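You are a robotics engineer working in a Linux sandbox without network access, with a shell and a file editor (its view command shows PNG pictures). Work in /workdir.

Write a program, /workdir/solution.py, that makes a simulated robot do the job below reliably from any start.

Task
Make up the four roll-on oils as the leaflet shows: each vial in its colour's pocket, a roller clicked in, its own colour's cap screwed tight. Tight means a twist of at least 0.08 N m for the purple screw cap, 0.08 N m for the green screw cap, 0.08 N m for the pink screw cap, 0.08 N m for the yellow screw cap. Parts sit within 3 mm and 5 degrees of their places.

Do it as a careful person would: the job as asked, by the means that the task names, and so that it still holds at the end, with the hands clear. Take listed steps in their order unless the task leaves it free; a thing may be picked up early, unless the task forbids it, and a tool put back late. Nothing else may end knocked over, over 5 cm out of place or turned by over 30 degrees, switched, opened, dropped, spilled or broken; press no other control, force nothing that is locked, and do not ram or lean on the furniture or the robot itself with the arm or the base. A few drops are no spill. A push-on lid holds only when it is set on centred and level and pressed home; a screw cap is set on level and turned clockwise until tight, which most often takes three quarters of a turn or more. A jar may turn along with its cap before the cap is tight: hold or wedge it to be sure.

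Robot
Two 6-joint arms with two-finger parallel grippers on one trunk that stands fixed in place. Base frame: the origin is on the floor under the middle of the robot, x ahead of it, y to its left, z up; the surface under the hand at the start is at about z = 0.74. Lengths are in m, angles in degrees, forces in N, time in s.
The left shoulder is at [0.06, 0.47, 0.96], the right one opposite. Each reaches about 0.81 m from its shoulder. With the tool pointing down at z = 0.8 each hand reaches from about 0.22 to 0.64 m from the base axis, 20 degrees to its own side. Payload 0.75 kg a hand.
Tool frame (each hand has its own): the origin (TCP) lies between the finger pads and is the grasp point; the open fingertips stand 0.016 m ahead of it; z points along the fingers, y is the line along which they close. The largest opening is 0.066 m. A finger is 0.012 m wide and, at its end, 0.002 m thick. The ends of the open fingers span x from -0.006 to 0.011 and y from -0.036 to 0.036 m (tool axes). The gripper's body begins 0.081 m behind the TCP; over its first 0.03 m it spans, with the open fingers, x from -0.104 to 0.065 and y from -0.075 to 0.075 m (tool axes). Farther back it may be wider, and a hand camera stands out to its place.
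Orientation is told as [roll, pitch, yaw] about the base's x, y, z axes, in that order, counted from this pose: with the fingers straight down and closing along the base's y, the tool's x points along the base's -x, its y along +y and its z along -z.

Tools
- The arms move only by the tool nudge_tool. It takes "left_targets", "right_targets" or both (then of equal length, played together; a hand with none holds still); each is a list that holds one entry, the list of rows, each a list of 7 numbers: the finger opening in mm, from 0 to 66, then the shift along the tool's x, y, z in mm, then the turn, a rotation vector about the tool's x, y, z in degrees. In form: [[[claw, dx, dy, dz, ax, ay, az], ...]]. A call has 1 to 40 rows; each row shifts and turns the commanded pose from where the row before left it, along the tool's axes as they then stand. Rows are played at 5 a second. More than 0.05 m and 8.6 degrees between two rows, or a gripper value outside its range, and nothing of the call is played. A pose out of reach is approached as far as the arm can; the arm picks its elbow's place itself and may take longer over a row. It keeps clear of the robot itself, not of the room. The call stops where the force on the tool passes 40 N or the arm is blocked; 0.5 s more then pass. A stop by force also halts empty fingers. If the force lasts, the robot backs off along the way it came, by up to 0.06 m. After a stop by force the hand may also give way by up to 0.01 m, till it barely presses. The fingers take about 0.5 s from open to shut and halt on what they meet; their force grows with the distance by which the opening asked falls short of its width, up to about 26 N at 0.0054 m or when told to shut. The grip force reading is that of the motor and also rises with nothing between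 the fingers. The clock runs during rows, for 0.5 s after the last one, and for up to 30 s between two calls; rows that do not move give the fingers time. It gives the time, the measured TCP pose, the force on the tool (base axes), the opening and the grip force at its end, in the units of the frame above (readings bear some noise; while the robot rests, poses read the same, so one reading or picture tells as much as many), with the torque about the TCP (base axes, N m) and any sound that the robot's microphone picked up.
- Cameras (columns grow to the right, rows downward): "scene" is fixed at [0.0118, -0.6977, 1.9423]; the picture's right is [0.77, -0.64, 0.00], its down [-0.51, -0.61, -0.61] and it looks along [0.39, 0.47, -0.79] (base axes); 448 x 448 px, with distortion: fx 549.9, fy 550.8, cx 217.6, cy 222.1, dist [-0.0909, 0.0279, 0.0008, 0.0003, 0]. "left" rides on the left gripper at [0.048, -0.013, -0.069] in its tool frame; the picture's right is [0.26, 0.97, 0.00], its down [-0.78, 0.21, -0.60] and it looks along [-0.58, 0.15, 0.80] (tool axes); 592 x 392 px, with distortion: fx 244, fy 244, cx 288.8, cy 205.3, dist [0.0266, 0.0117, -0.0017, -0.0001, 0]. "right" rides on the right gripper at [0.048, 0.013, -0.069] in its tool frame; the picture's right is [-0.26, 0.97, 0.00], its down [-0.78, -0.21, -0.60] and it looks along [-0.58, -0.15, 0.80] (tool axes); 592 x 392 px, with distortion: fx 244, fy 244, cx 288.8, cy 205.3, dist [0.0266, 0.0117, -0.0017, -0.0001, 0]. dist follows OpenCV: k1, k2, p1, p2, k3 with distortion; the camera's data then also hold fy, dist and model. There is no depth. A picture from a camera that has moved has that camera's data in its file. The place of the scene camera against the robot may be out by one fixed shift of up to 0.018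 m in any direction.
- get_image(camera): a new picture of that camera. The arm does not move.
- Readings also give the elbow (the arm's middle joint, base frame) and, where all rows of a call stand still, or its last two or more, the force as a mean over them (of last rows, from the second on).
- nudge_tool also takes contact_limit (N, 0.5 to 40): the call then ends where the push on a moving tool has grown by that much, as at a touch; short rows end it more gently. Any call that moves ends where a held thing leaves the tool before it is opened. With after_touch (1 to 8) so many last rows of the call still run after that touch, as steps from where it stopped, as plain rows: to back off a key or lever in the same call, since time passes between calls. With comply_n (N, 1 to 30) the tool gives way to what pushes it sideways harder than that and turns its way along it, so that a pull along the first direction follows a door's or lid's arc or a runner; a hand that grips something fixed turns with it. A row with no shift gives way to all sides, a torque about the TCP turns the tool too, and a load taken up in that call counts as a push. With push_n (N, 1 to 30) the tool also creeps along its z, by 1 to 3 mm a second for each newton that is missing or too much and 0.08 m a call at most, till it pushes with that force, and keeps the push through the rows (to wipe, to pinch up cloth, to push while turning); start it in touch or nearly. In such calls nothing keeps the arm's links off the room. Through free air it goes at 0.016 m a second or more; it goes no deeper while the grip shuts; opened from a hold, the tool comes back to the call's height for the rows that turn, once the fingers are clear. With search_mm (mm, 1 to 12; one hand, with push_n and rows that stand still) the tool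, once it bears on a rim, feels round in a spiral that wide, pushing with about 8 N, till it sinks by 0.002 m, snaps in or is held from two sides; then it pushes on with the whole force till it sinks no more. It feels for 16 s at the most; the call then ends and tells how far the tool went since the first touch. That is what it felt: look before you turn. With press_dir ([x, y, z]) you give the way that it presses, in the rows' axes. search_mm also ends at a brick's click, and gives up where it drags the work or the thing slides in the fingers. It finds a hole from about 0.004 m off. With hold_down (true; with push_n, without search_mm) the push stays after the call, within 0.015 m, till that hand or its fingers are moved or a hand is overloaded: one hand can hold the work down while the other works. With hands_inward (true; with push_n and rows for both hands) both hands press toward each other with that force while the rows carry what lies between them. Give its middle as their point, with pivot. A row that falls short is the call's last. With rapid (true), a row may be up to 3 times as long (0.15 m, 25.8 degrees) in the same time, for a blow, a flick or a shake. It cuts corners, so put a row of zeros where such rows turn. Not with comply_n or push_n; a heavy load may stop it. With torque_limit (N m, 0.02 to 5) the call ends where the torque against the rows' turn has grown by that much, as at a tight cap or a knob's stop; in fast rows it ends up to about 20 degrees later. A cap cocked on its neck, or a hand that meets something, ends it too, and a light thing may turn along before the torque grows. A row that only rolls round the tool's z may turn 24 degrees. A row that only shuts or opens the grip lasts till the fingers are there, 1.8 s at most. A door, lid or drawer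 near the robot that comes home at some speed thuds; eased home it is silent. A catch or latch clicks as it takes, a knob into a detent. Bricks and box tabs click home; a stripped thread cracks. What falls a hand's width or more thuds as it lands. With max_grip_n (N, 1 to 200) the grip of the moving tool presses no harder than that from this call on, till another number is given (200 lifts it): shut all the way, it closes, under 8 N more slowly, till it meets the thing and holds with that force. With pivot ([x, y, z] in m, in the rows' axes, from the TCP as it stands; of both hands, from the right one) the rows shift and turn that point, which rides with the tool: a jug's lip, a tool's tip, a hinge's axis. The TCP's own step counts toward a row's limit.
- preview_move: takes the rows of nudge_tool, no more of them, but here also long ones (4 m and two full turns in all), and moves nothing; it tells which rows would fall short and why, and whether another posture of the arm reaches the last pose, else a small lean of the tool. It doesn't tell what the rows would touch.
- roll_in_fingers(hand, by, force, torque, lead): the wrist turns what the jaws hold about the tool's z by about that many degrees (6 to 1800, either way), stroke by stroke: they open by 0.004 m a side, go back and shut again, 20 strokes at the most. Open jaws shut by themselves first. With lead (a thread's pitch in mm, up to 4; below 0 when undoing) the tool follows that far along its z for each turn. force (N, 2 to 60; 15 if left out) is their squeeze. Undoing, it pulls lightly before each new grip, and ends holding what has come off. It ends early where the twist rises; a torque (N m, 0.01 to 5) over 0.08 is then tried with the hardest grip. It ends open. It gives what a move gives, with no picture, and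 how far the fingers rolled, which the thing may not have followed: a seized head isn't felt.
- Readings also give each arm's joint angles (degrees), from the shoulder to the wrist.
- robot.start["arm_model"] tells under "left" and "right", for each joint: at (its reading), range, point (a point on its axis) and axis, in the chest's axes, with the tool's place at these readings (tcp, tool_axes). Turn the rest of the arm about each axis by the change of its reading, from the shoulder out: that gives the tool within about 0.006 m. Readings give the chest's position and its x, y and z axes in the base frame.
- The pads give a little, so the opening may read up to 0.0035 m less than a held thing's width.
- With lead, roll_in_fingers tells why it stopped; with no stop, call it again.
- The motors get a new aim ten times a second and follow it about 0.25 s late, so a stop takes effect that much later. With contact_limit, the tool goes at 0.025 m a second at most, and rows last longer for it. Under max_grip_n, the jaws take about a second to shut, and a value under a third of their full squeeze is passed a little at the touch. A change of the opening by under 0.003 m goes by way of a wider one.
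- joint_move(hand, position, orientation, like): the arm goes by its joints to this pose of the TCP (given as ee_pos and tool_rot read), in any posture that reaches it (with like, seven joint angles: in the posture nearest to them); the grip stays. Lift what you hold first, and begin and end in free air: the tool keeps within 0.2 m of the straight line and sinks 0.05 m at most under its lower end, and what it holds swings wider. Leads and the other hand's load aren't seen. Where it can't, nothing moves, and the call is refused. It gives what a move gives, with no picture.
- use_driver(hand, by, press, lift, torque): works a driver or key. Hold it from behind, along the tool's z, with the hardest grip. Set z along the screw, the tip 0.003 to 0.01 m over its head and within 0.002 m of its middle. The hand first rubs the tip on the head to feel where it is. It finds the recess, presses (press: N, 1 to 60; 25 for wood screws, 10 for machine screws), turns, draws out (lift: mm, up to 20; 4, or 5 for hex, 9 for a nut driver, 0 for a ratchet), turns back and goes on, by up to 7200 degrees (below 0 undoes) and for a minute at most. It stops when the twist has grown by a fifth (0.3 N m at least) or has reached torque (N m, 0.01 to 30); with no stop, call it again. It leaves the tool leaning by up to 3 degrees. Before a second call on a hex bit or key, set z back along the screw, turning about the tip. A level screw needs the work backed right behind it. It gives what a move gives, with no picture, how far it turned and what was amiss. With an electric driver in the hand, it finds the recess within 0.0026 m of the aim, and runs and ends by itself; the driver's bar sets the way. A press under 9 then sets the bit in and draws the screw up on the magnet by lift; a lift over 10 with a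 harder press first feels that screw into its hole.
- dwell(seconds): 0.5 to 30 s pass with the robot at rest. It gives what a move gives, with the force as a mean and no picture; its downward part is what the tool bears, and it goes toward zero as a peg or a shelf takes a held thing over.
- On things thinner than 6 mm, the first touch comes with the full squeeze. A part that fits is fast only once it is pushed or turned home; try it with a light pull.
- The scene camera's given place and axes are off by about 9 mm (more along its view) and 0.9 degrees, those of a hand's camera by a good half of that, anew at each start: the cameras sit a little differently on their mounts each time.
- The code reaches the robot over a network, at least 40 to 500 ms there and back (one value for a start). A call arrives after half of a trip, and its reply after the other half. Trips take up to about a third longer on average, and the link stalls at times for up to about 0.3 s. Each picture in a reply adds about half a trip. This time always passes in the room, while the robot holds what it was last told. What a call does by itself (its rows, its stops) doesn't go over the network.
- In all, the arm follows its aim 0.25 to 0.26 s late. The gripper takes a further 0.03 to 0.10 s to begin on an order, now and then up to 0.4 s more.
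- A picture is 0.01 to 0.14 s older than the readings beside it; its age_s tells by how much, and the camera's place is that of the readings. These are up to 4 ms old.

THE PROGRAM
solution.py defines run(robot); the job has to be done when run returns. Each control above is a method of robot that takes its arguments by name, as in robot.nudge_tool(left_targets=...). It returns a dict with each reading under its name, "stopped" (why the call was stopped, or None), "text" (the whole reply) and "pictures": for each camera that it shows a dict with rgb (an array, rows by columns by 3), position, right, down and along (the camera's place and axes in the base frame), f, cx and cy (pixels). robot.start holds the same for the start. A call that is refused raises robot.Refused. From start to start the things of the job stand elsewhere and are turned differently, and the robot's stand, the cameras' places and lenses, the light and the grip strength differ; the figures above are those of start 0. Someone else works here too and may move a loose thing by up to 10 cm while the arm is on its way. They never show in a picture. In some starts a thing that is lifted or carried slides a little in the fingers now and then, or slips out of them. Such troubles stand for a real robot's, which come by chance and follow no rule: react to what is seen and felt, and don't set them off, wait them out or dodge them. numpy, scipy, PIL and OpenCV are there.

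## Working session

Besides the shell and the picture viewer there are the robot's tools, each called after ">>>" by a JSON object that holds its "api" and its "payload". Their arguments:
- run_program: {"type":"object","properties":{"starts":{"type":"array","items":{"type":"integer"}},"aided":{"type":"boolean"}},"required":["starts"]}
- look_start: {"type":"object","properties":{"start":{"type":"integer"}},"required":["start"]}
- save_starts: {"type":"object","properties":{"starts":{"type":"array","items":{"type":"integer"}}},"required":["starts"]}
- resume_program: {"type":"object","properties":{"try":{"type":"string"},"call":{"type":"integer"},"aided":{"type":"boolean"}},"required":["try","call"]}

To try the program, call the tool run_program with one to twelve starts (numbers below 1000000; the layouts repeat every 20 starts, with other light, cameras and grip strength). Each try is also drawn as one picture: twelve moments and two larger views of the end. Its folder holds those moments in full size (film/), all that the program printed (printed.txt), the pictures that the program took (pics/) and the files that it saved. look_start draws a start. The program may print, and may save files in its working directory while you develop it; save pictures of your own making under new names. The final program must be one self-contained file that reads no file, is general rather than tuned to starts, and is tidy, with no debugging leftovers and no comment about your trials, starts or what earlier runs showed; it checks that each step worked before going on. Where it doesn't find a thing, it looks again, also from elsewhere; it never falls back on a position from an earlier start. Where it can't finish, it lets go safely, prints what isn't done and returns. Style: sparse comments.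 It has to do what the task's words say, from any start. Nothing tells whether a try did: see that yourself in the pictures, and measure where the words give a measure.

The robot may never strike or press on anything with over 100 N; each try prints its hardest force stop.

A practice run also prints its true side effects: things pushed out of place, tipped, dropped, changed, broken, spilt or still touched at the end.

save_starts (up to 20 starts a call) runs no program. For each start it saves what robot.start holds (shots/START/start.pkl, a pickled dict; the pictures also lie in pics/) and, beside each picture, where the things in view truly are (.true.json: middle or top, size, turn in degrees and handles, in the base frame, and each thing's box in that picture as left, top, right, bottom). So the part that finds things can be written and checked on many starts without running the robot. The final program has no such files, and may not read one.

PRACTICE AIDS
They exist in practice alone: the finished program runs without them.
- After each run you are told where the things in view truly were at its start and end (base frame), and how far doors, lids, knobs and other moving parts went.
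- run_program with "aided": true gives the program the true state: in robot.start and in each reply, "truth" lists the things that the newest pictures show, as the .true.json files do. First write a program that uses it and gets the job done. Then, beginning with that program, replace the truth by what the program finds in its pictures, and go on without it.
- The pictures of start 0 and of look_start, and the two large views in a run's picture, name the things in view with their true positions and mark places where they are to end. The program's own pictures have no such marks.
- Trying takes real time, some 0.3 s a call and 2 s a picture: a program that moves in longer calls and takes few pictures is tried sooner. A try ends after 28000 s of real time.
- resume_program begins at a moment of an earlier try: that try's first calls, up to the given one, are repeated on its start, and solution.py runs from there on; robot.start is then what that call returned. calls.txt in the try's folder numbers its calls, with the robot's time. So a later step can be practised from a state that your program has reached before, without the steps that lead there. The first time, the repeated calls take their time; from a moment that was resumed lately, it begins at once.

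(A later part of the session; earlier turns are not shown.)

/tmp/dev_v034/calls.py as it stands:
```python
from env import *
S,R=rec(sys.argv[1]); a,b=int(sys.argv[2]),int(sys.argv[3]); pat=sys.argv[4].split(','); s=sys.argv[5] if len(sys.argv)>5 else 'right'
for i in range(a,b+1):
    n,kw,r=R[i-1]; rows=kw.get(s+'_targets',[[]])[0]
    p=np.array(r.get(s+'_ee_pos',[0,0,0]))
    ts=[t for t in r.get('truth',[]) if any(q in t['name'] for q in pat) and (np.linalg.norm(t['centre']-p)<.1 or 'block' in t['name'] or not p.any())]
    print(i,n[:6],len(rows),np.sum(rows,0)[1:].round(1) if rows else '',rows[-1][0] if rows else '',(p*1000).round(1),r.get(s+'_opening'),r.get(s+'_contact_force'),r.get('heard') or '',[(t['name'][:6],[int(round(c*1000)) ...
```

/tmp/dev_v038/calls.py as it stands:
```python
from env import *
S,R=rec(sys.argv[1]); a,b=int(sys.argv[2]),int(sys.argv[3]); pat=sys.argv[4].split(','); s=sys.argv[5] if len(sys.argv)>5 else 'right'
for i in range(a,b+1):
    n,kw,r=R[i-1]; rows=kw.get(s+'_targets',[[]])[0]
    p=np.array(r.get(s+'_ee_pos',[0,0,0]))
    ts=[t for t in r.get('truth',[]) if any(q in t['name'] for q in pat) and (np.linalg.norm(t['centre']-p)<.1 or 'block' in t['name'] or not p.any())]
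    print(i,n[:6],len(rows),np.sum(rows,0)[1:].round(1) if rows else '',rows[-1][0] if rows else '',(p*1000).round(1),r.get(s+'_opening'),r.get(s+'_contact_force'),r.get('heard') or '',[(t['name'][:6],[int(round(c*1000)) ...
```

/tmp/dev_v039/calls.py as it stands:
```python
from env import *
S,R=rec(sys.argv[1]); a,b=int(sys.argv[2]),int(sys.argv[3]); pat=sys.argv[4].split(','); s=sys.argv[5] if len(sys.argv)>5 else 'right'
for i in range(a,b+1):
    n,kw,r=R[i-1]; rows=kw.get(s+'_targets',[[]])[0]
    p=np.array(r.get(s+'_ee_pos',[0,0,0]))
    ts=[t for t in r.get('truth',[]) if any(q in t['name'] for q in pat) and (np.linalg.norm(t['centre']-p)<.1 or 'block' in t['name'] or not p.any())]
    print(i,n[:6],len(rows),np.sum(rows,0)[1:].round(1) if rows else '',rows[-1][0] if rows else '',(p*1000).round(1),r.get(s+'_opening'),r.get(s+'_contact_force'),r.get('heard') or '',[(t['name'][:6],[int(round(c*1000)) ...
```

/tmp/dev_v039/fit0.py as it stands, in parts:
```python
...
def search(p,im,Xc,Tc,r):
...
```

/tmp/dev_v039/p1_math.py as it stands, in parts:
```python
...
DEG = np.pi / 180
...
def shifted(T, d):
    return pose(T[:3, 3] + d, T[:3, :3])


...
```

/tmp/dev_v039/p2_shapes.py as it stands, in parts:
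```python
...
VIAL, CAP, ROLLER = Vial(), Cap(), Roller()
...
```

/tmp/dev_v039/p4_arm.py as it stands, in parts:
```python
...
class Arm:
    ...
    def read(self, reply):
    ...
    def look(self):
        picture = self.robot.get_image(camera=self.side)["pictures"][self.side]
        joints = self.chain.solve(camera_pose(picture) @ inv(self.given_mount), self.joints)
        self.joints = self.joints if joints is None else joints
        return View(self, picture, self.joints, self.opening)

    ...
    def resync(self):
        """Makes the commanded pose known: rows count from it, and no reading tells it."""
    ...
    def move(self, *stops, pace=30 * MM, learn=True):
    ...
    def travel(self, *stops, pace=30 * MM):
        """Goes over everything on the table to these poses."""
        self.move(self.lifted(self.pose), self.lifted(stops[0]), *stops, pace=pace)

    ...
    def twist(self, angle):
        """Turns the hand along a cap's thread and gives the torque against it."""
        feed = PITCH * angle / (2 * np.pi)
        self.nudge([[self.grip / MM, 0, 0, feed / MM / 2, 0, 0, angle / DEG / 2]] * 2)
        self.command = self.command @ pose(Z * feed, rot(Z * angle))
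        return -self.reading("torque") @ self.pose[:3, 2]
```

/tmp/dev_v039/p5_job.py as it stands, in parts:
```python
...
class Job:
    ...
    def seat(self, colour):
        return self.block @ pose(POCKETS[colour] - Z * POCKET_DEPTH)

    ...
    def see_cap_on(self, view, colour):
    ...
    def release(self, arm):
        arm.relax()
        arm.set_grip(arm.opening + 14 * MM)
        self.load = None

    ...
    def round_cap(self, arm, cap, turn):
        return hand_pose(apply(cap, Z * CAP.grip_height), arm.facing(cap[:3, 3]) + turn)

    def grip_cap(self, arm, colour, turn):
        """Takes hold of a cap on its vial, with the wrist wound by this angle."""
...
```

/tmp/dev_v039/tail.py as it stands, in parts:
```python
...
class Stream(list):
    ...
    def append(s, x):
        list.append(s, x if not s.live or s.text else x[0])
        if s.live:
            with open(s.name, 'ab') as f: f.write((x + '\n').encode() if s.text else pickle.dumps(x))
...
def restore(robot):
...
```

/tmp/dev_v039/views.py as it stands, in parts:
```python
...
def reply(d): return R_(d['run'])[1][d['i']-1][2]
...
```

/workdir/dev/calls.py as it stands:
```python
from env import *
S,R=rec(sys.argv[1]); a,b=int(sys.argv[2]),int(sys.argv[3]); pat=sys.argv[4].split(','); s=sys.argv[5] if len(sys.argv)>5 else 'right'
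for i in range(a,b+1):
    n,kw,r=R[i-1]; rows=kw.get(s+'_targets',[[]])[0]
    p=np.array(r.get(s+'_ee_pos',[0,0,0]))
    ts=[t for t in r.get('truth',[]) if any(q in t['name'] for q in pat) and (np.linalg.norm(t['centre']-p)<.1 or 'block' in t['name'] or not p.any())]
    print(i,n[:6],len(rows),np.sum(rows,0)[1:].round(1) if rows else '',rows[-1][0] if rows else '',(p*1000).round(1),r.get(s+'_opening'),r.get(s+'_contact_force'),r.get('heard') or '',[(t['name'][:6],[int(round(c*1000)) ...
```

>>> {"api": "run_program", "payload": {"starts": [101,102,104,106,107,111,112,114,116,118,119,113], "aided": true}}

```text
start 101: the program ran to its end; ended at 1242 s after 612 calls; force stops 0; side effects: none; picture: runs/039_start101/film.png
truly, at the start (base frame, m): slate filling block middle [0.589, -0.055, 0.754], turned -64.0 degrees; lavender oil vial middle [0.628, 0.213, 0.784], turned -89.0 degrees; mint oil vial middle [0.547, 0.302, 0.784], turned -89.0 degrees; rose oil vial middle [0.627, 0.303, 0.784], turned -89.0 degrees; lemon oil vial middle [0.548, 0.212, 0.784], turned -89.0 degrees; roller ball middle [0.616, -0.323, 0.764], turned -101.0 degrees; purple screw cap middle [0.519, -0.407, 0.763], turned -101.0 degrees; roller ball middle [0.607, -0.372, 0.764], turned -101.0 degrees; green screw cap middle [0.538, -0.305, 0.763], turned -101.0 degrees; roller ball middle [0.598, -0.421, 0.764], turned -101.0 degrees; pink screw cap middle [0.509, -0.458, 0.763], turned -101.0 degrees; roller ball middle [0.588, -0.471, 0.764], turned -101.0 degrees; yellow screw cap middle [0.529, -0.356, 0.763], turned -101.0 degrees; roller board middle [0.553, -0.387, 0.751], turned -101.0 degrees
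truly, at the end (base frame, m): slate filling block middle [0.328, -0.071, 0.754], turned -151.0 degrees; lavender oil vial middle [0.403, -0.038, 0.788], turned -152.0 degrees; mint oil vial middle [0.356, -0.065, 0.788], turned -152.0 degrees; rose oil vial middle [0.309, -0.091, 0.788], turned -152.0 degrees; lemon oil vial middle [0.261, -0.117, 0.788], turned -151.0 degrees; roller ball middle [0.261, -0.117, 0.827], turned -55.0 degrees; purple screw cap middle [0.403, -0.038, 0.828], turned -52.0 degrees; roller ball middle [0.309, -0.091, 0.827], turned -56.0 degrees; green screw cap middle [0.356, -0.065, 0.828], turned -64.0 degrees; roller ball middle [0.356, -0.065, 0.827], turned -53.0 degrees; pink screw cap middle [0.309, -0.091, 0.828], turned -48.0 degrees; roller ball middle [0.403, -0.038, 0.827], turned -51.0 degrees; yellow screw cap middle [0.261, -0.117, 0.828], turned -48.0 degrees; roller board middle [0.554, -0.387, 0.751], turned -101.0 degrees; oil bottle board middle [0.577, 0.257, 0.744], turned -89.0 degrees

start 102: the program ran to its end; ended at 1140 s after 628 calls; force stops 0; side effects: none; picture: runs/039_start102/film.png
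truly, at the start (base frame, m): slate filling block middle [0.548, -0.01, 0.754], turned -68.0 degrees; lavender oil vial middle [0.615, 0.218, 0.784], turned -85.0 degrees; mint oil vial middle [0.528, 0.301, 0.784], turned -85.0 degrees; rose oil vial middle [0.608, 0.308, 0.784], turned -85.0 degrees; lemon oil vial middle [0.535, 0.212, 0.784], turned -85.0 degrees; roller ball middle [0.629, -0.316, 0.764], turned -101.0 degrees; purple screw cap middle [0.531, -0.399, 0.763], turned -101.0 degrees; roller ball middle [0.62, -0.365, 0.764], turned -101.0 degrees; green screw cap middle [0.551, -0.297, 0.763], turned -101.0 degrees; roller ball middle [0.61, -0.414, 0.764], turned -101.0 degrees; pink screw cap middle [0.521, -0.45, 0.763], turned -101.0 degrees; roller ball middle [0.6, -0.463, 0.764], turned -101.0 degrees; yellow screw cap middle [0.541, -0.348, 0.763], turned -101.0 degrees; roller board middle [0.566, -0.38, 0.751], turned -101.0 degrees
truly, at the end (base frame, m): slate filling block middle [0.333, -0.076, 0.754], turned -142.0 degrees; lavender oil vial middle [0.402, -0.032, 0.788], turned -144.0 degrees; mint oil vial middle [0.359, -0.065, 0.788], turned -143.0 degrees; rose oil vial middle [0.316, -0.099, 0.788], turned -142.0 degrees; lemon oil vial middle [0.274, -0.132, 0.788], turned -143.0 degrees; roller ball middle [0.274, -0.132, 0.827], turned -61.0 degrees; purple screw cap middle [0.402, -0.032, 0.828], turned -55.0 degrees; roller ball middle [0.316, -0.099, 0.827], turned -56.0 degrees; green screw cap middle [0.359, -0.065, 0.828], turned -66.0 degrees; roller ball middle [0.359, -0.065, 0.827], turned -52.0 degrees; pink screw cap middle [0.316, -0.099, 0.828], turned -41.0 degrees; yellow screw cap middle [0.274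, -0.132, 0.828], turned -59.0 degrees; roller board middle [0.566, -0.38, 0.751], turned -101.0 degrees; oil bottle board middle [0.562, 0.259, 0.744], turned -85.0 degrees
the left arm was stopped: stopped in row 9 (left hand): the held thing left the tool; the commanded pose is now the measured one

start 104: the program ran to its end; ended at 1132 s after 611 calls; force stops 0; side effects: none; picture: runs/039_start104/film.png
truly, at the start (base frame, m): slate filling block middle [0.615, -0.093, 0.754], turned -89.0 degrees; lavender oil vial middle [0.614, 0.215, 0.784], turned -82.0 degrees; mint oil vial middle [0.522, 0.293, 0.784], turned -82.0 degrees; rose oil vial middle [0.602, 0.305, 0.784], turned -82.0 degrees; lemon oil vial middle [0.535, 0.204, 0.784], turned -82.0 degrees; roller ball middle [0.586, -0.312, 0.764], turned -76.0 degrees; purple screw cap middle [0.532, -0.429, 0.763], turned -76.0 degrees; roller ball middle [0.598, -0.361, 0.764], turned -76.0 degrees; green screw cap middle [0.508, -0.328, 0.763], turned -76.0 degrees; roller ball middle [0.61, -0.409, 0.764], turned -76.0 degrees; pink screw cap middle [0.544, -0.479, 0.763], turned -76.0 degrees; roller ball middle [0.621, -0.458, 0.764], turned -76.0 degrees; yellow screw cap middle [0.52, -0.378, 0.763], turned -76.0 degrees; roller board middle [0.555, -0.397, 0.751], turned -76.0 degrees
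truly, at the end (base frame, m): slate filling block middle [0.319, -0.073, 0.754], turned -149.0 degrees; lavender oil vial middle [0.393, -0.037, 0.788], turned -151.0 degrees; mint oil vial middle [0.346, -0.065, 0.788], turned -150.0 degrees; rose oil vial middle [0.3, -0.093, 0.788], turned -150.0 degrees; lemon oil vial middle [0.254, -0.121, 0.788], turned -151.0 degrees; roller ball middle [0.346, -0.065, 0.827], turned -41.0 degrees; purple screw cap middle [0.393, -0.037, 0.828], turned -24.0 degrees; roller ball middle [0.393, -0.037, 0.827], turned -37.0 degrees; green screw cap middle [0.346, -0.065, 0.828], turned -37.0 degrees; roller ball middle [0.3, -0.093, 0.827], turned -23.0 degrees; pink screw cap middle [0.3, -0.093, 0.828], turned -19.0 degrees; roller ball middle [0.254, -0.121, 0.827], turned -18.0 degrees; yellow screw cap middle [0.254, -0.121, 0.828], turned -23.0 degrees; oil bottle board middle [0.558, 0.253, 0.744], turned -82.0 degrees; roller board middle [0.556, -0.397, 0.751], turned -76.0 degrees

start 106: the program ran to its end; ended at 1109 s after 634 calls; force stops 0; side effects: none; picture: runs/039_start106/film.png
truly, at the start (base frame, m): slate filling block middle [0.601, -0.034, 0.754], turned -95.0 degrees; lavender oil vial middle [0.617, 0.193, 0.784], turned -90.0 degrees; mint oil vial middle [0.537, 0.283, 0.784], turned -90.0 degrees; rose oil vial middle [0.617, 0.283, 0.784], turned -90.0 degrees; lemon oil vial middle [0.537, 0.193, 0.784], turned -90.0 degrees; roller ball middle [0.633, -0.322, 0.764], turned -98.0 degrees; purple screw cap middle [0.539, -0.411, 0.763], turned -98.0 degrees; roller ball middle [0.626, -0.372, 0.764], turned -98.0 degrees; green screw cap middle [0.554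, -0.308, 0.763], turned -98.0 degrees; roller ball middle [0.619, -0.422, 0.764], turned -98.0 degrees; pink screw cap middle [0.532, -0.463, 0.763], turned -98.0 degrees; roller ball middle [0.612, -0.471, 0.764], turned -98.0 degrees; yellow screw cap middle [0.547, -0.36, 0.763], turned -98.0 degrees; roller board middle [0.573, -0.39, 0.751], turned -98.0 degrees; oil bottle board middle [0.567, 0.238, 0.744], turned -90.0 degrees
truly, at the end (base frame, m): slate filling block middle [0.33, -0.079, 0.754], turned -153.0 degrees; lavender oil vial middle [0.405, -0.049, 0.788], turned -154.0 degrees; mint oil vial middle [0.357, -0.074, 0.788], turned -155.0 degrees; rose oil vial middle [0.309, -0.099, 0.788], turned -153.0 degrees; lemon oil vial middle [0.262, -0.124, 0.788], turned -154.0 degrees; roller ball middle [0.262, -0.124, 0.827], turned -39.0 degrees; purple screw cap middle [0.405, -0.049, 0.828], turned -54.0 degrees; roller ball middle [0.309, -0.099, 0.827], turned -52.0 degrees; green screw cap middle [0.357, -0.074, 0.828], turned -57.0 degrees; roller ball middle [0.357, -0.074, 0.827], turned -51.0 degrees; pink screw cap middle [0.309, -0.099, 0.828], turned -39.0 degrees; roller ball middle [0.405, -0.049, 0.827], turned -49.0 degrees; yellow screw cap middle [0.262, -0.124, 0.828], turned -48.0 degrees; roller board middle [0.574, -0.389, 0.751], turned -98.0 degrees; oil bottle board middle [0.567, 0.238, 0.744], turned -90.0 degrees

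start 107: the program ran to its end; ended at 1304 s after 651 calls; force stops 0; side effects: none; picture: runs/039_start107/film.png
truly, at the start (base frame, m): slate filling block middle [0.598, -0.066, 0.754], turned -88.0 degrees; lavender oil vial middle [0.63, 0.215, 0.784], turned -81.0 degrees; mint oil vial middle [0.537, 0.292, 0.784], turned -81.0 degrees; rose oil vial middle [0.616, 0.304, 0.784], turned -81.0 degrees; lemon oil vial middle [0.551, 0.203, 0.784], turned -81.0 degrees; roller ball middle [0.617, -0.33, 0.764], turned -104.0 degrees; purple screw cap middle [0.514, -0.408, 0.763], turned -104.0 degrees; roller ball middle [0.604, -0.378, 0.764], turned -104.0 degrees; green screw cap middle [0.54, -0.307, 0.763], turned -104.0 degrees; roller ball middle [0.592, -0.427, 0.764], turned -104.0 degrees; pink screw cap middle [0.501, -0.458, 0.763], turned -104.0 degrees; roller ball middle [0.579, -0.475, 0.764], turned -104.0 degrees; yellow screw cap middle [0.527, -0.357, 0.763], turned -104.0 degrees; oil bottle board middle [0.574, 0.252, 0.744], turned -81.0 degrees; roller board middle [0.55, -0.39, 0.751], turned -104.0 degrees
truly, at the end (base frame, m): slate filling block middle [0.338, -0.085, 0.754], turned -154.0 degrees; lavender oil vial middle [0.415, -0.057, 0.788], turned -156.0 degrees; mint oil vial middle [0.366, -0.08, 0.788], turned -156.0 degrees; rose oil vial middle [0.317, -0.104, 0.788], turned -156.0 degrees; lemon oil vial middle [0.269, -0.127, 0.788], turned -156.0 degrees; roller ball middle [0.269, -0.127, 0.827], turned -63.0 degrees; purple screw cap middle [0.415, -0.057, 0.828], turned -64.0 degrees; roller ball middle [0.317, -0.104, 0.827], turned -61.0 degrees; green screw cap middle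 [0.366, -0.08, 0.828], turned -71.0 degrees; roller ball middle [0.366, -0.08, 0.827], turned -58.0 degrees; pink screw cap middle [0.317, -0.104, 0.828], turned -53.0 degrees; roller ball middle [0.415, -0.057, 0.827], turned -55.0 degrees; yellow screw cap middle [0.269, -0.127, 0.828], turned -62.0 degrees; roller board middle [0.551, -0.389, 0.751], turned -104.0 degrees; oil bottle board middle [0.574, 0.252, 0.744], turned -81.0 degrees

start 111: the program ran to its end; ended at 1371 s after 648 calls; force stops 0; side effects: none; picture: runs/039_start111/film.png
truly, at the start (base frame, m): slate filling block middle [0.596, -0.03, 0.754], turned -78.0 degrees; lavender oil vial middle [0.613, 0.199, 0.784], turned -93.0 degrees; mint oil vial middle [0.538, 0.294, 0.784], turned -93.0 degrees; rose oil vial middle [0.618, 0.289, 0.784], turned -93.0 degrees; lemon oil vial middle [0.533, 0.204, 0.784], turned -93.0 degrees; roller ball middle [0.592, -0.308, 0.764], turned -82.0 degrees; purple screw cap middle [0.527, -0.419, 0.763], turned -82.0 degrees; roller ball middle [0.599, -0.357, 0.764], turned -82.0 degrees; green screw cap middle [0.512, -0.316, 0.763], turned -82.0 degrees; roller ball middle [0.606, -0.407, 0.764], turned -82.0 degrees; pink screw cap middle [0.534, -0.47, 0.763], turned -82.0 degrees; roller ball middle [0.613, -0.456, 0.764], turned -82.0 degrees; yellow screw cap middle [0.519, -0.367, 0.763], turned -82.0 degrees; oil bottle board middle [0.565, 0.247, 0.744], turned -93.0 degrees; roller board middle [0.553, -0.389, 0.751], turned -82.0 degrees
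truly, at the end (base frame, m): slate filling block middle [0.336, -0.08, 0.754], turned -152.0 degrees; lavender oil vial middle [0.411, -0.049, 0.788], turned -154.0 degrees; mint oil vial middle [0.364, -0.075, 0.788], turned -153.0 degrees; rose oil vial middle [0.316, -0.1, 0.788], turned -153.0 degrees; lemon oil vial middle [0.268, -0.125, 0.788], turned -154.0 degrees; roller ball middle [0.268, -0.125, 0.827], turned -42.0 degrees; roller ball middle [0.364, -0.075, 0.827], turned -42.0 degrees; green screw cap middle [0.364, -0.075, 0.828], turned -50.0 degrees; roller ball middle [0.411, -0.049, 0.827], turned -39.0 degrees; pink screw cap middle [0.316, -0.1, 0.828], turned -19.0 degrees; roller ball middle [0.316, -0.1, 0.827], turned -29.0 degrees; yellow screw cap middle [0.268, -0.125, 0.828], turned -38.0 degrees; roller board middle [0.554, -0.389, 0.751], turned -82.0 degrees; oil bottle board middle [0.565, 0.247, 0.744], turned -93.0 degrees

start 112: the program ran to its end; ended at 1302 s after 634 calls; force stops 0; side effects: none; picture: runs/039_start112/film.png
truly, at the start (base frame, m): slate filling block middle [0.559, -0.044, 0.754], turned -107.0 degrees; lavender oil vial middle [0.625, 0.207, 0.784], turned -82.0 degrees; mint oil vial middle [0.533, 0.285, 0.784], turned -82.0 degrees; rose oil vial middle [0.612, 0.296, 0.784], turned -82.0 degrees; lemon oil vial middle [0.545, 0.196, 0.784], turned -82.0 degrees; roller ball middle [0.624, -0.315, 0.764], turned -91.0 degrees; purple screw cap middle [0.542, -0.415, 0.763], turned -91.0 degrees; roller ball middle [0.623, -0.365, 0.764], turned -91.0 degrees; green screw cap middle [0.544, -0.311, 0.763], turned -91.0 degrees; roller ball middle [0.622, -0.415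, 0.764], turned -91.0 degrees; pink screw cap middle [0.542, -0.467, 0.763], turned -91.0 degrees; roller ball middle [0.622, -0.465, 0.764], turned -91.0 degrees; yellow screw cap middle [0.543, -0.363, 0.763], turned -91.0 degrees; oil bottle board middle [0.569, 0.245, 0.744], turned -82.0 degrees; roller board middle [0.573, -0.39, 0.751], turned -91.0 degrees
truly, at the end (base frame, m): slate filling block middle [0.33, -0.077, 0.754], turned -142.0 degrees; lavender oil vial middle [0.398, -0.033, 0.788], turned -142.0 degrees; mint oil vial middle [0.356, -0.066, 0.788], turned -142.0 degrees; rose oil vial middle [0.313, -0.1, 0.788], turned -143.0 degrees; lemon oil vial middle [0.271, -0.133, 0.788], turned -143.0 degrees; roller ball middle [0.271, -0.133, 0.827], turned -48.0 degrees; purple screw cap middle [0.398, -0.033, 0.828], turned -42.0 degrees; roller ball middle [0.313, -0.1, 0.827], turned -46.0 degrees; green screw cap middle [0.356, -0.066, 0.828], turned -50.0 degrees; roller ball middle [0.356, -0.066, 0.827], turned -42.0 degrees; pink screw cap middle [0.313, -0.1, 0.828], turned -36.0 degrees; roller ball middle [0.398, -0.033, 0.827], turned -40.0 degrees; yellow screw cap middle [0.271, -0.133, 0.828], turned -47.0 degrees; roller board middle [0.575, -0.39, 0.751], turned -91.0 degrees; oil bottle board middle [0.569, 0.245, 0.744], turned -82.0 degrees

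start 114: the program ran to its end; ended at 1132 s after 610 calls; force stops 0; side effects: none; picture: runs/039_start114/film.png
truly, at the start (base frame, m): slate filling block middle [0.598, -0.068, 0.754], turned -113.0 degrees; lavender oil vial middle [0.62, 0.206, 0.784], turned -91.0 degrees; mint oil vial middle [0.541, 0.298, 0.784], turned -91.0 degrees; rose oil vial middle [0.621, 0.296, 0.784], turned -91.0 degrees; lemon oil vial middle [0.54, 0.208, 0.784], turned -91.0 degrees; roller ball middle [0.616, -0.32, 0.764], turned -87.0 degrees; purple screw cap middle [0.542, -0.426, 0.763], turned -87.0 degrees; roller ball middle [0.619, -0.37, 0.764], turned -87.0 degrees; green screw cap middle [0.536, -0.322, 0.763], turned -87.0 degrees; roller ball middle [0.622, -0.42, 0.764], turned -87.0 degrees; pink screw cap middle [0.545, -0.478, 0.763], turned -87.0 degrees; roller ball middle [0.625, -0.47, 0.764], turned -87.0 degrees; yellow screw cap middle [0.539, -0.374, 0.763], turned -87.0 degrees; roller board middle [0.57, -0.398, 0.751], turned -87.0 degrees; oil bottle board middle [0.57, 0.252, 0.744], turned -91.0 degrees
truly, at the end (base frame, m): slate filling block middle [0.338, -0.083, 0.754], turned -145.0 degrees; lavender oil vial middle [0.408, -0.042, 0.788], turned -145.0 degrees; mint oil vial middle [0.364, -0.073, 0.788], turned -145.0 degrees; rose oil vial middle [0.32, -0.105, 0.788], turned -145.0 degrees; lemon oil vial middle [0.276, -0.136, 0.788], turned -145.0 degrees; roller ball middle [0.276, -0.136, 0.827], turned -45.0 degrees; roller ball middle [0.32, -0.105, 0.827], turned -43.0 degrees; roller ball middle [0.408, -0.042, 0.827], turned -40.0 degrees; pink screw cap middle [0.32, -0.105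, 0.828], turned -31.0 degrees; yellow screw cap middle [0.276, -0.136, 0.828], turned -14.0 degrees; roller board middle [0.572, -0.398, 0.751], turned -87.0 degrees; oil bottle board middle [0.57, 0.252, 0.744], turned -91.0 degrees
the cap is no longer where it was

start 116: the program ran to its end; ended at 1112 s after 626 calls; force stops 0; side effects: none; picture: runs/039_start116/film.png
truly, at the start (base frame, m): slate filling block middle [0.59, -0.123, 0.754], turned -87.0 degrees; lavender oil vial middle [0.618, 0.192, 0.784], turned -94.0 degrees; mint oil vial middle [0.545, 0.287, 0.784], turned -94.0 degrees; rose oil vial middle [0.625, 0.282, 0.784], turned -94.0 degrees; lemon oil vial middle [0.539, 0.198, 0.784], turned -94.0 degrees; roller ball middle [0.617, -0.311, 0.764], turned -90.0 degrees; purple screw cap middle [0.538, -0.412, 0.763], turned -90.0 degrees; roller ball middle [0.617, -0.361, 0.764], turned -90.0 degrees; green screw cap middle [0.537, -0.308, 0.763], turned -90.0 degrees; roller ball middle [0.618, -0.411, 0.764], turned -90.0 degrees; pink screw cap middle [0.538, -0.464, 0.763], turned -90.0 degrees; roller ball middle [0.618, -0.461, 0.764], turned -90.0 degrees; yellow screw cap middle [0.537, -0.36, 0.763], turned -90.0 degrees; oil bottle board middle [0.572, 0.24, 0.744], turned -94.0 degrees; roller board middle [0.568, -0.386, 0.751], turned -90.0 degrees
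truly, at the end (base frame, m): slate filling block middle [0.333, -0.08, 0.754], turned -149.0 degrees; lavender oil vial middle [0.407, -0.046, 0.788], turned -151.0 degrees; mint oil vial middle [0.36, -0.074, 0.788], turned -150.0 degrees; rose oil vial middle [0.314, -0.101, 0.788], turned -151.0 degrees; lemon oil vial middle [0.267, -0.128, 0.788], turned -151.0 degrees; roller ball middle [0.267, -0.128, 0.827], turned -50.0 degrees; purple screw cap middle [0.407, -0.046, 0.828], turned -49.0 degrees; roller ball middle [0.314, -0.101, 0.827], turned -49.0 degrees; green screw cap middle [0.36, -0.074, 0.828], turned -51.0 degrees; roller ball middle [0.36, -0.074, 0.827], turned -44.0 degrees; pink screw cap middle [0.314, -0.101, 0.828], turned -41.0 degrees; roller ball middle [0.407, -0.046, 0.827], turned -41.0 degrees; yellow screw cap middle [0.267, -0.128, 0.828], turned -47.0 degrees; roller board middle [0.569, -0.386, 0.751], turned -90.0 degrees; oil bottle board middle [0.572, 0.24, 0.744], turned -94.0 degrees
the cap is no longer where it was

start 118: the program ran to its end; ended at 1314 s after 641 calls; force stops 0; side effects: none; picture: runs/039_start118/film.png
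truly, at the start (base frame, m): slate filling block middle [0.575, -0.081, 0.754], turned -90.0 degrees; lavender oil vial middle [0.614, 0.196, 0.784], turned -87.0 degrees; mint oil vial middle [0.53, 0.282, 0.784], turned -87.0 degrees; rose oil vial middle [0.61, 0.286, 0.784], turned -87.0 degrees; lemon oil vial middle [0.534, 0.193, 0.784], turned -87.0 degrees; roller ball middle [0.6, -0.313, 0.764], turned -87.0 degrees; purple screw cap middle [0.526, -0.419, 0.763], turned -87.0 degrees; roller ball middle [0.603, -0.363, 0.764], turned -87.0 degrees; green screw cap middle [0.52, -0.315, 0.763], turned -87.0 degrees; roller ball middle [0.606, -0.413, 0.764], turned -87.0 degrees; pink screw cap middle [0.529, -0.471, 0.763], turned -87.0 degrees; roller ball middle [0.609, -0.463, 0.764], turned -87.0 degrees; yellow screw cap middle [0.523, -0.367, 0.763], turned -87.0 degrees; roller board middle [0.555, -0.391, 0.751], turned -87.0 degrees; oil bottle board middle [0.562, 0.239, 0.744], turned -87.0 degrees
truly, at the end (base frame, m): slate filling block middle [0.332, -0.073, 0.754], turned -159.0 degrees; lavender oil vial middle [0.411, -0.051, 0.788], turned -160.0 degrees; mint oil vial middle [0.36, -0.07, 0.788], turned -161.0 degrees; rose oil vial middle [0.31, -0.09, 0.788], turned -160.0 degrees; lemon oil vial middle [0.26, -0.109, 0.788], turned -160.0 degrees; roller ball middle [0.26, -0.109, 0.827], turned -43.0 degrees; purple screw cap middle [0.411, -0.051, 0.828], turned -44.0 degrees; roller ball middle [0.31, -0.09, 0.827], turned -43.0 degrees; green screw cap middle [0.36, -0.07, 0.828], turned -49.0 degrees; roller ball middle [0.411, -0.051, 0.827], turned -43.0 degrees; pink screw cap middle [0.31, -0.09, 0.828], turned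 -31.0 degrees; roller ball middle [0.36, -0.07, 0.827], turned -36.0 degrees; yellow screw cap middle [0.26, -0.109, 0.828], turned -41.0 degrees; roller board middle [0.555, -0.391, 0.751], turned -87.0 degrees; oil bottle board middle [0.562, 0.239, 0.744], turned -87.0 degrees

start 119: the program ran to its end; ended at 1347 s after 656 calls; force stops 0; side effects: none; picture: runs/039_start119/film.png
truly, at the start (base frame, m): slate filling block middle [0.614, -0.112, 0.754], turned -106.0 degrees; lavender oil vial middle [0.6, 0.191, 0.784], turned -98.0 degrees; mint oil vial middle [0.533, 0.291, 0.784], turned -98.0 degrees; rose oil vial middle [0.612, 0.28, 0.784], turned -98.0 degrees; lemon oil vial middle [0.521, 0.202, 0.784], turned -98.0 degrees; roller ball middle [0.606, -0.316, 0.764], turned -95.0 degrees; purple screw cap middle [0.516, -0.409, 0.763], turned -95.0 degrees; roller ball middle [0.601, -0.365, 0.764], turned -95.0 degrees; green screw cap middle [0.526, -0.305, 0.763], turned -95.0 degrees; roller ball middle [0.596, -0.415, 0.764], turned -95.0 degrees; pink screw cap middle [0.512, -0.46, 0.763], turned -95.0 degrees; roller ball middle [0.592, -0.465, 0.764], turned -95.0 degrees; yellow screw cap middle [0.521, -0.357, 0.763], turned -95.0 degrees; roller board middle [0.549, -0.386, 0.751], turned -95.0 degrees; oil bottle board middle [0.556, 0.242, 0.744], turned -98.0 degrees
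truly, at the end (base frame, m): slate filling block middle [0.326, -0.087, 0.754], turned -154.0 degrees; lavender oil vial middle [0.402, -0.059, 0.788], turned -155.0 degrees; mint oil vial middle [0.354, -0.082, 0.788], turned -154.0 degrees; rose oil vial middle [0.306, -0.107, 0.788], turned -154.0 degrees; lemon oil vial middle [0.257, -0.13, 0.788], turned -154.0 degrees; roller ball middle [0.257, -0.13, 0.827], turned -63.0 degrees; purple screw cap middle [0.402, -0.059, 0.828], turned -52.0 degrees; roller ball middle [0.306, -0.107, 0.827], turned -34.0 degrees; green screw cap middle [0.354, -0.082, 0.828], turned -56.0 degrees; roller ball middle [0.354, -0.082, 0.827], turned -48.0 degrees; pink screw cap middle [0.306, -0.107, 0.828], turned -45.0 degrees; roller ball middle [0.402, -0.059, 0.827], turned -48.0 degrees; yellow screw cap middle [0.257, -0.13, 0.828], turned -75.0 degrees; roller board middle [0.552, -0.386, 0.751], turned -95.0 degrees; oil bottle board middle [0.556, 0.242, 0.744], turned -98.0 degrees

start 113: the program ran to its end; ended at 1265 s after 619 calls; force stops 0; side effects: none; picture: runs/039_start113/film.png
truly, at the start (base frame, m): slate filling block middle [0.562, -0.074, 0.754], turned -84.0 degrees; lavender oil vial middle [0.607, 0.193, 0.784], turned -99.0 degrees; mint oil vial middle [0.542, 0.294, 0.784], turned -99.0 degrees; rose oil vial middle [0.621, 0.282, 0.784], turned -99.0 degrees; lemon oil vial middle [0.528, 0.205, 0.784], turned -99.0 degrees; roller ball middle [0.606, -0.323, 0.764], turned -97.0 degrees; purple screw cap middle [0.514, -0.413, 0.763], turned -97.0 degrees; roller ball middle [0.599, -0.372, 0.764], turned -97.0 degrees; green screw cap middle [0.527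, -0.31, 0.763], turned -97.0 degrees; roller ball middle [0.593, -0.422, 0.764], turned -97.0 degrees; pink screw cap middle [0.507, -0.464, 0.763], turned -97.0 degrees; roller ball middle [0.587, -0.471, 0.764], turned -97.0 degrees; yellow screw cap middle [0.52, -0.361, 0.763], turned -97.0 degrees; oil bottle board middle [0.564, 0.245, 0.744], turned -99.0 degrees; roller board middle [0.547, -0.391, 0.751], turned -97.0 degrees
truly, at the end (base frame, m): slate filling block middle [0.327, -0.078, 0.754], turned -151.0 degrees; lavender oil vial middle [0.401, -0.046, 0.788], turned -153.0 degrees; mint oil vial middle [0.354, -0.072, 0.788], turned -153.0 degrees; rose oil vial middle [0.307, -0.098, 0.788], turned -152.0 degrees; lemon oil vial middle [0.26, -0.125, 0.788], turned -153.0 degrees; roller ball middle [0.26, -0.125, 0.827], turned -79.0 degrees; purple screw cap middle [0.401, -0.046, 0.828], turned -50.0 degrees; roller ball middle [0.307, -0.098, 0.827], turned -53.0 degrees; green screw cap middle [0.354, -0.072, 0.828], turned -62.0 degrees; roller ball middle [0.354, -0.072, 0.827], turned -49.0 degrees; pink screw cap middle [0.307, -0.098, 0.828], turned -45.0 degrees; roller ball middle [0.401, -0.046, 0.827], turned -49.0 degrees; yellow screw cap middle [0.26, -0.125, 0.828], turned -49.0 degrees; roller board middle [0.547, -0.391, 0.751], turned -97.0 degrees; oil bottle board middle [0.564, 0.245, 0.744], turned -99.0 degrees
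```

```bash
cd /workdir/dev; python3 ends.py '039*'; cd ..; grep -e TROUBLE -e RETRY -e MOVED -e STOPPED runs/039*/notes.txt | cut -c1-240; n=$(grep STOPPED runs/039_start102/notes.txt | awk '{print $1}'); grep -v -e calibrate -e '^\.' -e haul runs/039_start102/notes.txt | awk -v n=$n '$1>=n-8 && $1<=n+16' | cut -c1-200; cd dev; python3 calls.py 039_start102 $((n-4)) $((n+8)) 'vial' left 2>&1 | cut -c1-330
```

```text
start101 pu d0.8 y-1 t0 r39 c40|gr d0.5 y-1 t0 r39 c40|pi d0.7 y-1 t0 r39 c40|ye d0.3 y0 t0 r39 c40 {'snap': 4} T 0 R 0
start102 pu d0.5 y-2 t0 r39 c40|gr d0.7 y-1 t0 r39 c40|pi d0.7 y0 t0 r39 c40|ye d0.2 y-1 t0 r39 c40 {'snap': 4} T 1 R 0
start104 pu d1.2 y-2 t0 r39 c40|gr d1.0 y-1 t0 r39 c40|pi d0.8 y-1 t0 r39 c40|ye d0.7 y-2 t0 r39 c40 {'snap': 4} T 0 R 1
start106 pu d0.9 y-1 t0 r39 c40|gr d0.7 y-2 t0 r39 c40|pi d0.8 y0 t0 r39 c40|ye d1.2 y-1 t0 r39 c40 {'snap': 4} T 0 R 1
start107 pu d0.8 y-2 t0 r39 c40|gr d0.4 y-2 t0 r39 c40|pi d0.2 y-2 t0 r39 c40|ye d0.8 y-2 t0 r39 c40 {'snap': 4} T 0 R 0
start111 pu d0.3 y-2 t0 r39 c40|gr d0.7 y-1 t0 r39 c40|pi d0.3 y-1 t0 r39 c40|ye d0.3 y-2 t0 r39 c40 {'snap': 4} T 0 R 0
start112 pu d0.9 y0 t0 r39 c40|gr d0.7 y0 t0 r39 c40|pi d0.7 y-1 t0 r39 c40|ye d0.2 y-1 t0 r39 c40 {'snap': 4} T 0 R 1
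start113 pu d0.8 y-2 t0 r39 c40|gr d0.5 y-2 t0 r39 c40|pi d0.3 y-1 t0 r39 c40|ye d0.7 y-2 t0 r39 c40 {'snap': 4} T 0 R 0
start114 pu d1.4 y0 t0 r39 c40|gr d1.3 y0 t0 r39 c40|pi d0.5 y0 t0 r39 c40|ye d0.2 y0 t0 r39 c40 {'snap': 4} T 1 R 0
start116 pu d1.0 y-2 t0 r39 c40|gr d1.1 y-1 t0 r39 c40|pi d0.2 y-2 t0 r39 c40|ye d0.9 y-2 t0 r39 c40 {'snap': 4} T 1 R 0
start118 pu d0.7 y-1 t0 r39 c40|gr d0.8 y-2 t0 r39 c40|pi d0.4 y-1 t0 r39 c40|ye d0.9 y-1 t0 r39 c40 {'snap': 4} T 0 R 0
start119 pu d0.4 y-1 t0 r39 c40|gr d0.4 y0 t0 r39 c40|pi d1.2 y0 t0 r39 c40|ye d0.4 y0 t0 r39 c40 {'pop': 1, 'snap': 5} T 0 R 1
runs/039_start102/notes.txt:   56 STOPPED left stopped in row 9 (left hand): the held thing left the tool; the commanded pose is now the measured one mint oil[531, 306, 784]/-84/0
runs/039_start102/notes.txt:   56 TROUBLE put_vial the left arm was stopped: stopped in row 9 (left hand): the held thing left the tool; the commanded pose is now the measured one mint oil[531, 306, 784]/-84/0
runs/039_start104/notes.txt:  173 RETRY roller
runs/039_start106/notes.txt:  105 RETRY vial
runs/039_start112/notes.txt:  203 RETRY roller
runs/039_start114/notes.txt:  442 TROUBLE put_cap the cap is no longer where it was 
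runs/039_start116/notes.txt:  265 TROUBLE put_cap the cap is no longer where it was 
runs/039_start119/notes.txt:  236 RETRY pop
   48    part vial [532.05 290.18 748.  ] 141 143 [-0.52 -0.34 -0.06  0.05 -0.22 -0.05]
   48   near 0.0345 [-0.84 -0.27  0.    0.    0.    0.03]
   52    part vial [531.21 289.92 748.  ] 130 149 [-0.54 -0.27 -0.33  0.01 -0.1  -0.27]
   52   near 0 [-0.7  -0.21  0.    0.    0.   -0.27]
   52 colour green [1.21 0.03 1.27 1.47] mint oil[528, 301, 784]/-85/0
   53 grip 0.0227 20.2 [17.61 -0.03 39.73  0.13 24.88  0.4 ] mint oil[528, 302, 784]/-85/0
   55   held 97 112  [ 0.45 -0.01  0.14  0.1   0.15  0.01] 0.0227 mint oil[529, 302, 806]/-85/0
   56 STOPPED left stopped in row 9 (left hand): the held thing left the tool; the commanded pose is now the measured one mint oil[531, 306, 784]/-84/0
   56 TROUBLE put_vial the left arm was stopped: stopped in row 9 (left hand): the held thing left the tool; the commanded pose is now the measured one mint oil[531, 306, 784]/-84/0
   59 checkpoint ('put_vial59', 59)
   62    part vial [625.3  202.32 748.  ] 163 172 [-7.26  4.67 -1.18  0.58  0.43  4.74]
   62    part vial [531.9  295.42 748.  ] 119 127 [ 1.1   0.75 -1.22 -0.01  0.18  6.61]
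   62    part vial [615.95 298.98 748.  ] 112 118 [-5.46 -1.79 -0.69  0.2   0.47  4.97]
   62    part vial [533.73 193.66 748.  ] 161 169 [ 3.51  7.56 -0.24  0.36 -0.02  4.7 ]
   62 choose vial [2.1, 1.9, 0.8, -0.0, -3.5] 4 4
   64    part vial [533.   296.16 748.  ] 126 130 [ 0.83 -0.4  -0.41  0.06  0.    0.24]
   64   near 0.069 [ 1.11 -0.61  0.    0.    0.    0.26]
   66    part vial [534.11 295.56 748.  ] 140 143 [-0.64 -0.59  0.47  0.01 -0.31 -0.65]
   66   near 0.0345 [-1.16 -0.4   0.    0.    0.   -0.56]
   71    part vial [532.95 295.15 748.  ] 121 142 [-0.29 -0.04  0.05  0.05 -0.11  0.54]
   71   near 0 [-0.41 -0.    0.    0.    0.    0.58]
   71 colour green [1.21 0.03 1.27 1.47] mint oil[531, 306, 784]/-84/0
   72 grip 0.0232 20.5 [18.47  0.11 39.97 -0.34 24.97 -0.77] mint oil[531, 306, 784]/-84/0
52 get_im 0   [0 0 0] None None  [('lavend', [615, 218, 784], -85.0, 0), ('mint o', [528, 301, 784], -85.0, 0), ('rose o', [608, 308, 784], -85.0, 0)]
53 nudge_ 6 [0. 0. 0. 0. 0. 0.] 0.0 [530.3 297.7 792.9] 0.0227 [1.6, 0.2, 0.0]  [('mint o', [528, 302, 784], -85.0, 0), ('rose o', [608, 308, 784], -85.0, 0), ('lemon ', [535, 212, 784], -85.0, 0)]
54 nudge_ 9 [ -8.6   1.9 -18.   -0.3  -0.2  -0.2] 0.0 [531.  297.5 814.3] 0.0227 [1.6, -1.0, -0.1]  [('mint o', [529, 302, 806], -85.0, 0), ('rose o', [608, 308, 784], -85.0, 0), ('lemon ', [535, 212, 784], -85.0, 0)]
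55 get_im 0   [0 0 0] None None  [('lavend', [615, 218, 784], -85.0, 0), ('mint o', [529, 302, 806], -85.0, 0), ('rose o', [608, 308, 784], -85.0, 0)]
56 nudge_ 30 [  -1.7 -366.7  -92.9   24.2   -2.2   50.6] 0.0 [527.7 297.  895. ] 0.0002 [-1.7, 1.1, 0.2]  []
57 joint_ 0   [527.9 298.2 894.4] 0.0002 [-1.3, 0.4, -1.4]  []
58 joint_ 0   [527.6 297.5 894.2] 0.0002 [1.1, -0.8, 0.5]  []
59 nudge_ 8 [ -0.2   1.3 -39.8   0.1   0.1   0. ] 0.0 [511.9 296.  932.5] 0.0002 [2.2, -0.9, 0.7]  []
60 joint_ 0   [511.9 296.  932.5] 0.0002 [-0.6, 0.4, -1.8]  []
61 nudge_ 10 [ 20.6 -33.1  18.8  13.1   0.9  28.4] 66.0 [495.1 265.9 903.9] 0.0662 [-1.5, 1.0, -1.8]  []
62 get_im 0   [0 0 0] None None  [('lavend', [615, 218, 784], -85.0, 0), ('mint o', [531, 306, 784], -84.0, 0), ('rose o', [608, 308, 784], -85.0, 0)]
63 nudge_ 12 [ 22.   31.5  45.8 -13.4   0.  -29.8] 40.0 [504.1 298.9 857.9] 0.0401 [1.0, -0.7, 0.0]  [('mint o', [531, 306, 784], -84.0, 0)]
64 get_im 0   [0 0 0] None None  [('lavend', [615, 218, 784], -85.0, 0), ('mint o', [531, 306, 784], -84.0, 0), ('rose o', [608, 308, 784], -85.0, 0)]
```

```bash
cd /workdir; grep -v -e calibrate -e '^\.' -e haul -e '  block' runs/039_start119/notes.txt | awk '$1>=229 && $1<=243' | cut -c1-200; grep -v -e calibrate -e '^\.' -e haul -e '  block' runs/039_start106/notes.txt | awk '$1>=98 && $1<=106' | cut -c1-200;  grep -h -e ' in \[' runs/039*/notes.txt runs/038*/notes.txt | grep roller | awk '{print}' | cut -c1-60 | python3 -c "
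import sys,re,numpy as np
a=np.array([[float(x) for x in re.search(r'\[(.*?)\]',l).group(1).split()][:3] for l in sys.stdin]); print(len(a),np.histogram(a[:,2],np.arange(-1,11)))"
```

```text
  230 in [ 0.76  0.23  1.14 -0.04  0.08 -0.19] [1.1 0.  0. ] rose oil[306, -106, 788]/-154/0 roller b[306, -106, 828]/-37/0
  231 press 8 -6.38 [0.74 1.73 3.19] rose oil[306, -106, 788]/-154/0 roller b[305, -106, 827]/-37/0
  232 press 14 -6.401 [-0.13  0.02  9.7 ] rose oil[306, -107, 788]/-154/0 roller b[305, -107, 827]/-37/0
  233 press 20 -6.601 [ 0.23 -0.62 16.88] rose oil[306, -107, 788]/-154/0 roller b[305, -106, 826]/-37/0
  234 sound snap rose oil[306, -106, 788]/-154/0 roller b[305, -106, 826]/-37/0
  234 press 26 -6.582 [ 0.76 -0.14 28.03] rose oil[306, -106, 788]/-154/0 roller b[305, -106, 826]/-37/0
  235 sound pop rose oil[306, -106, 788]/-154/0 roller b[306, -106, 827]/-37/0
  236 RETRY pop
  237 sound snap rose oil[306, -106, 788]/-154/0 roller b[306, -106, 827]/-33/0
  238 press 20 -5.842 [-0.45 -0.23 18.67] rose oil[306, -106, 788]/-154/0 roller b[306, -106, 826]/-33/0
  241 checkpoint ('put_roller241', 241)
   99   held 88 107  [ 0.08  0.04 -0.35  0.17 -0.09  1.  ] 0.023 lemon oi[261, -122, 830]/-151/0
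   99 over 0.025 [ 0.48  0.09  1.08 -0.18  0.03 -0.19] lemon oi[261, -122, 830]/-151/0
  101   held 80 107  [-0.13  0.15 -0.13  0.07 -0.27  0.86] 0.023 lemon oi[261, -121, 808]/-151/1
  101 over 0.005 [ 0.63  1.18 -1.03  0.21 -0.11  0.17] lemon oi[261, -121, 808]/-151/1
  103 in [ 0.96 -1.72 13.35 -0.66 -0.43  0.08] [-3.3 13.5 11. ] lemon oi[262, -125, 802]/-151/1
  105   held 54 72  [ 0.76  0.02 -0.75  0.06  1.29  0.27] 0.023 lemon oi[262, -125, 802]/-152/1
  105 RETRY vial
99 (array([ 0,  2, 60, 27,  5,  1,  0,  2,  1,  1,  0]), array([-1,  0,  1,  2,  3,  4,  5,  6,  7,  8,  9, 10]))
```

```bash
cd /workdir; grep -h -A3 stroke runs/039_start101/notes.txt | grep -v -e calibrate -e '^\.' -e block -e 'cap on' -e '^--' | cut -c1-260 | head -16; python3 - <<'E'
import glob,re,numpy as np
base=[];fin=[];last=[]
for f in glob.glob('runs/03[789]*/notes.txt'):
    for m in re.finditer(r'stroke ([\d.]+) \[(.*?)\]',open(f).read(),re.S):
        t=np.array(m.group(2).split(),float)[2:]
        if len(t)>1 and t[-2:].mean()>=0.159: fin.append(t[-2:].mean()); last.append(t[-1])
        else: base+=list(t)
print(len(fin),np.percentile(fin,[0,5,50,95,100]),np.percentile(last,[0,5,50,95,100]),np.percentile(base,[0,1,5,50,95,99,100]))
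E
```

```text
  299 stroke 264 [ 0.    0.    0.01  0.02  0.01  0.03 -0.03  0.01] 0.0216 rose oil[309, -91, 790]/-151/1 roller b[310, -90, 828]/-55/1 pink scr[310, -91, 833]/52/1
  315 stroke 264 [0.   0.   0.04 0.02 0.01 0.   0.01 0.07] 0.0213 rose oil[309, -90, 790]/-151/1 roller b[310, -90, 829]/-55/1 pink scr[310, -90, 832]/148/1
  348 stroke 200 [ 0.    0.   -0.02 -0.01 -0.02  0.03  0.04  0.03  0.    0.01 -0.    0.    0.04  0.02  0.03  0.04  0.02  0.03  0.04  0.02  0.05  0.1   0.11  0.16  0.12  0.13  0.37] 0.0216 rose oil[309, -91, 788]/-153/1 roller b[310, -90, 827]/-57/1 pink scr[31
  388 stroke 264 [ 0.    0.    0.02 -0.02 -0.01  0.02  0.02  0.05] 0.0219 lavender[403, -38, 789]/-151/0 purple s[403, -38, 833]/41/0 roller b[403, -38, 828]/-51/0
  408 stroke 265 [ 0.    0.    0.03  0.03  0.02  0.05  0.04  0.01 -0.    0.02  0.03  0.04] 0.0213 lavender[403, -38, 789]/-153/1 purple s[403, -38, 831]/138/0 roller b[403, -38, 828]/-52/1
  439 stroke 192 [ 0.    0.    0.01  0.04  0.04  0.02  0.03  0.02  0.01  0.05  0.04  0.03  0.04  0.05  0.01 -0.    0.03  0.01  0.06  0.04  0.04  0.11  0.1   0.16  0.16] 0.0212 lavender[402, -38, 789]/-153/1 purple s[402, -38, 829]/-53/1 roller b[402, -38, 827]
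  477 stroke 264 [ 0.    0.   -0.01  0.01  0.01  0.03  0.01  0.03] 0.0217 lemon oi[262, -117, 789]/-152/1 roller b[263, -117, 828]/-55/1 yellow s[263, -117, 833]/42/1
  493 stroke 264 [ 0.    0.    0.01 -0.02 -0.    0.02  0.04  0.02] 0.022 lemon oi[262, -117, 790]/-151/1 roller b[263, -118, 828]/-54/1 yellow s[263, -118, 831]/139/1
  515 stroke 194 [ 0.    0.   -0.01  0.01  0.01 -0.01  0.07  0.07  0.05  0.09  0.08  0.14  0.19] 0.0213 lemon oi[263, -117, 789]/-152/2 roller b[264, -117, 827]/-56/2 yellow s[264, -117, 829]/-50/2
  555 stroke 264 [ 0.    0.   -0.02  0.    0.04  0.    0.01  0.  ] 0.0214 mint oil[356, -65, 789]/-153/0 green sc[356, -65, 833]/30/0 roller b[356, -65, 828]/-54/0
  576 stroke 265 [ 0.    0.   -0.   -0.    0.02  0.02  0.06  0.06  0.04  0.03  0.01  0.04] 0.0218 mint oil[356, -64, 790]/-151/1 green sc[356, -65, 831]/126/1 roller b[356, -65, 828]/-52/1
  606 stroke 193 [ 0.    0.    0.03  0.02  0.    0.01  0.01  0.01  0.03  0.01 -0.   -0.    0.04  0.07  0.04  0.03  0.02 -0.    0.02  0.    0.05  0.07  0.15  0.18] 0.0219 mint oil[356, -65, 790]/-153/1 green sc[355, -65, 830]/-66/1 roller b[355, -65, 828]/-54/1
132 [0.16    0.16    0.175   0.25725 0.285  ] [0.14   0.16   0.19   0.3745 0.43  ] [-0.05   -0.03   -0.02    0.02    0.06    0.0743  0.09  ]
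```

```bash
cd /workdir; grep checkpoint runs/039_start101/notes.txt | tail -8; ls dev/x*.py | tail -3; cat > dev/x40.py <<'E'


def experiment(robot):
    job = restore(robot)
    arm = job.right
    arm.resync()
    for colour, way in (("purple", -1), ("pink", 1), ("pink", -1)):
        T = job.round_cap(arm, shifted(job.seat(colour), Z * job.caps[colour]), 0)
        arm.grip = CAP.opening
        arm.travel(shifted(T, Z * 0.035))
        job.see_cap_on(arm.look(), colour)
        job.grip_cap(arm, colour, 0)
        out = []
        for k in range(16):
            t = arm.twist(way * 2 * DEG)
            ts = {x["name"]: x for x in arm.reply["truth"]}
            cap = ts.get(colour + " screw cap"); vial = ts.get({"purple": "lavender", "pink": "rose"}[colour] + " oil vial")
            out.append((round(float(t), 2), cap and cap["yaw"], vial and vial["yaw"]))
            if way > 0 and t > 0.2:
                break
        print(colour, way, out)
        job.release(arm)
        arm.move(shifted(arm.pose, Z * 0.03))
E
tail -30 dev/tail.py
```

```text
  265 checkpoint ('put_cap265', 265)
  287 checkpoint ('screw_cap287', 287)
  352 checkpoint ('put_cap352', 352)
  375 checkpoint ('screw_cap375', 375)
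  443 checkpoint ('put_cap443', 443)
  464 checkpoint ('screw_cap464', 464)
  519 checkpoint ('put_cap519', 519)
  542 checkpoint ('screw_cap542', 542)
dev/x6.py
dev/x7.py
dev/x8.py
    if REC.live: pickle.dump(STATES, open('states.pkl', 'wb'))
    return name, BASE + len(REC)
def restore(robot):
    global BASE
    import base64
    BASE, j, l, r = pickle.loads(base64.b64decode(STATE))
    job = Job.__new__(Job); job.__dict__.update(j); job.robot = robot
    for side, d in (('left', l), ('right', r)):
        a = Arm.__new__(Arm); a.__dict__.update(d); a.robot = robot
        a.chain = Chain.__new__(Chain); a.chain.__dict__.update(d['chain']); setattr(job, side, a)
    job.working = job.working and getattr(job, job.working)
    return job
class Recorder:
    def __init__(s, robot): s._r = robot; s.start = robot.start; s.Refused = robot.Refused
    def __getattr__(s, name):
        f = getattr(s._r, name)
        def call(**kw):
            r = f(**kw); REC.append((name, kw, r)); return r
        return call
_run = run
def run(robot):
    t0 = _time.time()
    REC.live = NOTES.live = MARKS.live = True
    open('rec.pk', 'wb').write(pickle.dumps(robot.start))
    try:
        (globals().get('experiment') or _run)(Recorder(robot))
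    except Exception:
        note(traceback.format_exc()); print(traceback.format_exc()[-200:])
    finally:
```

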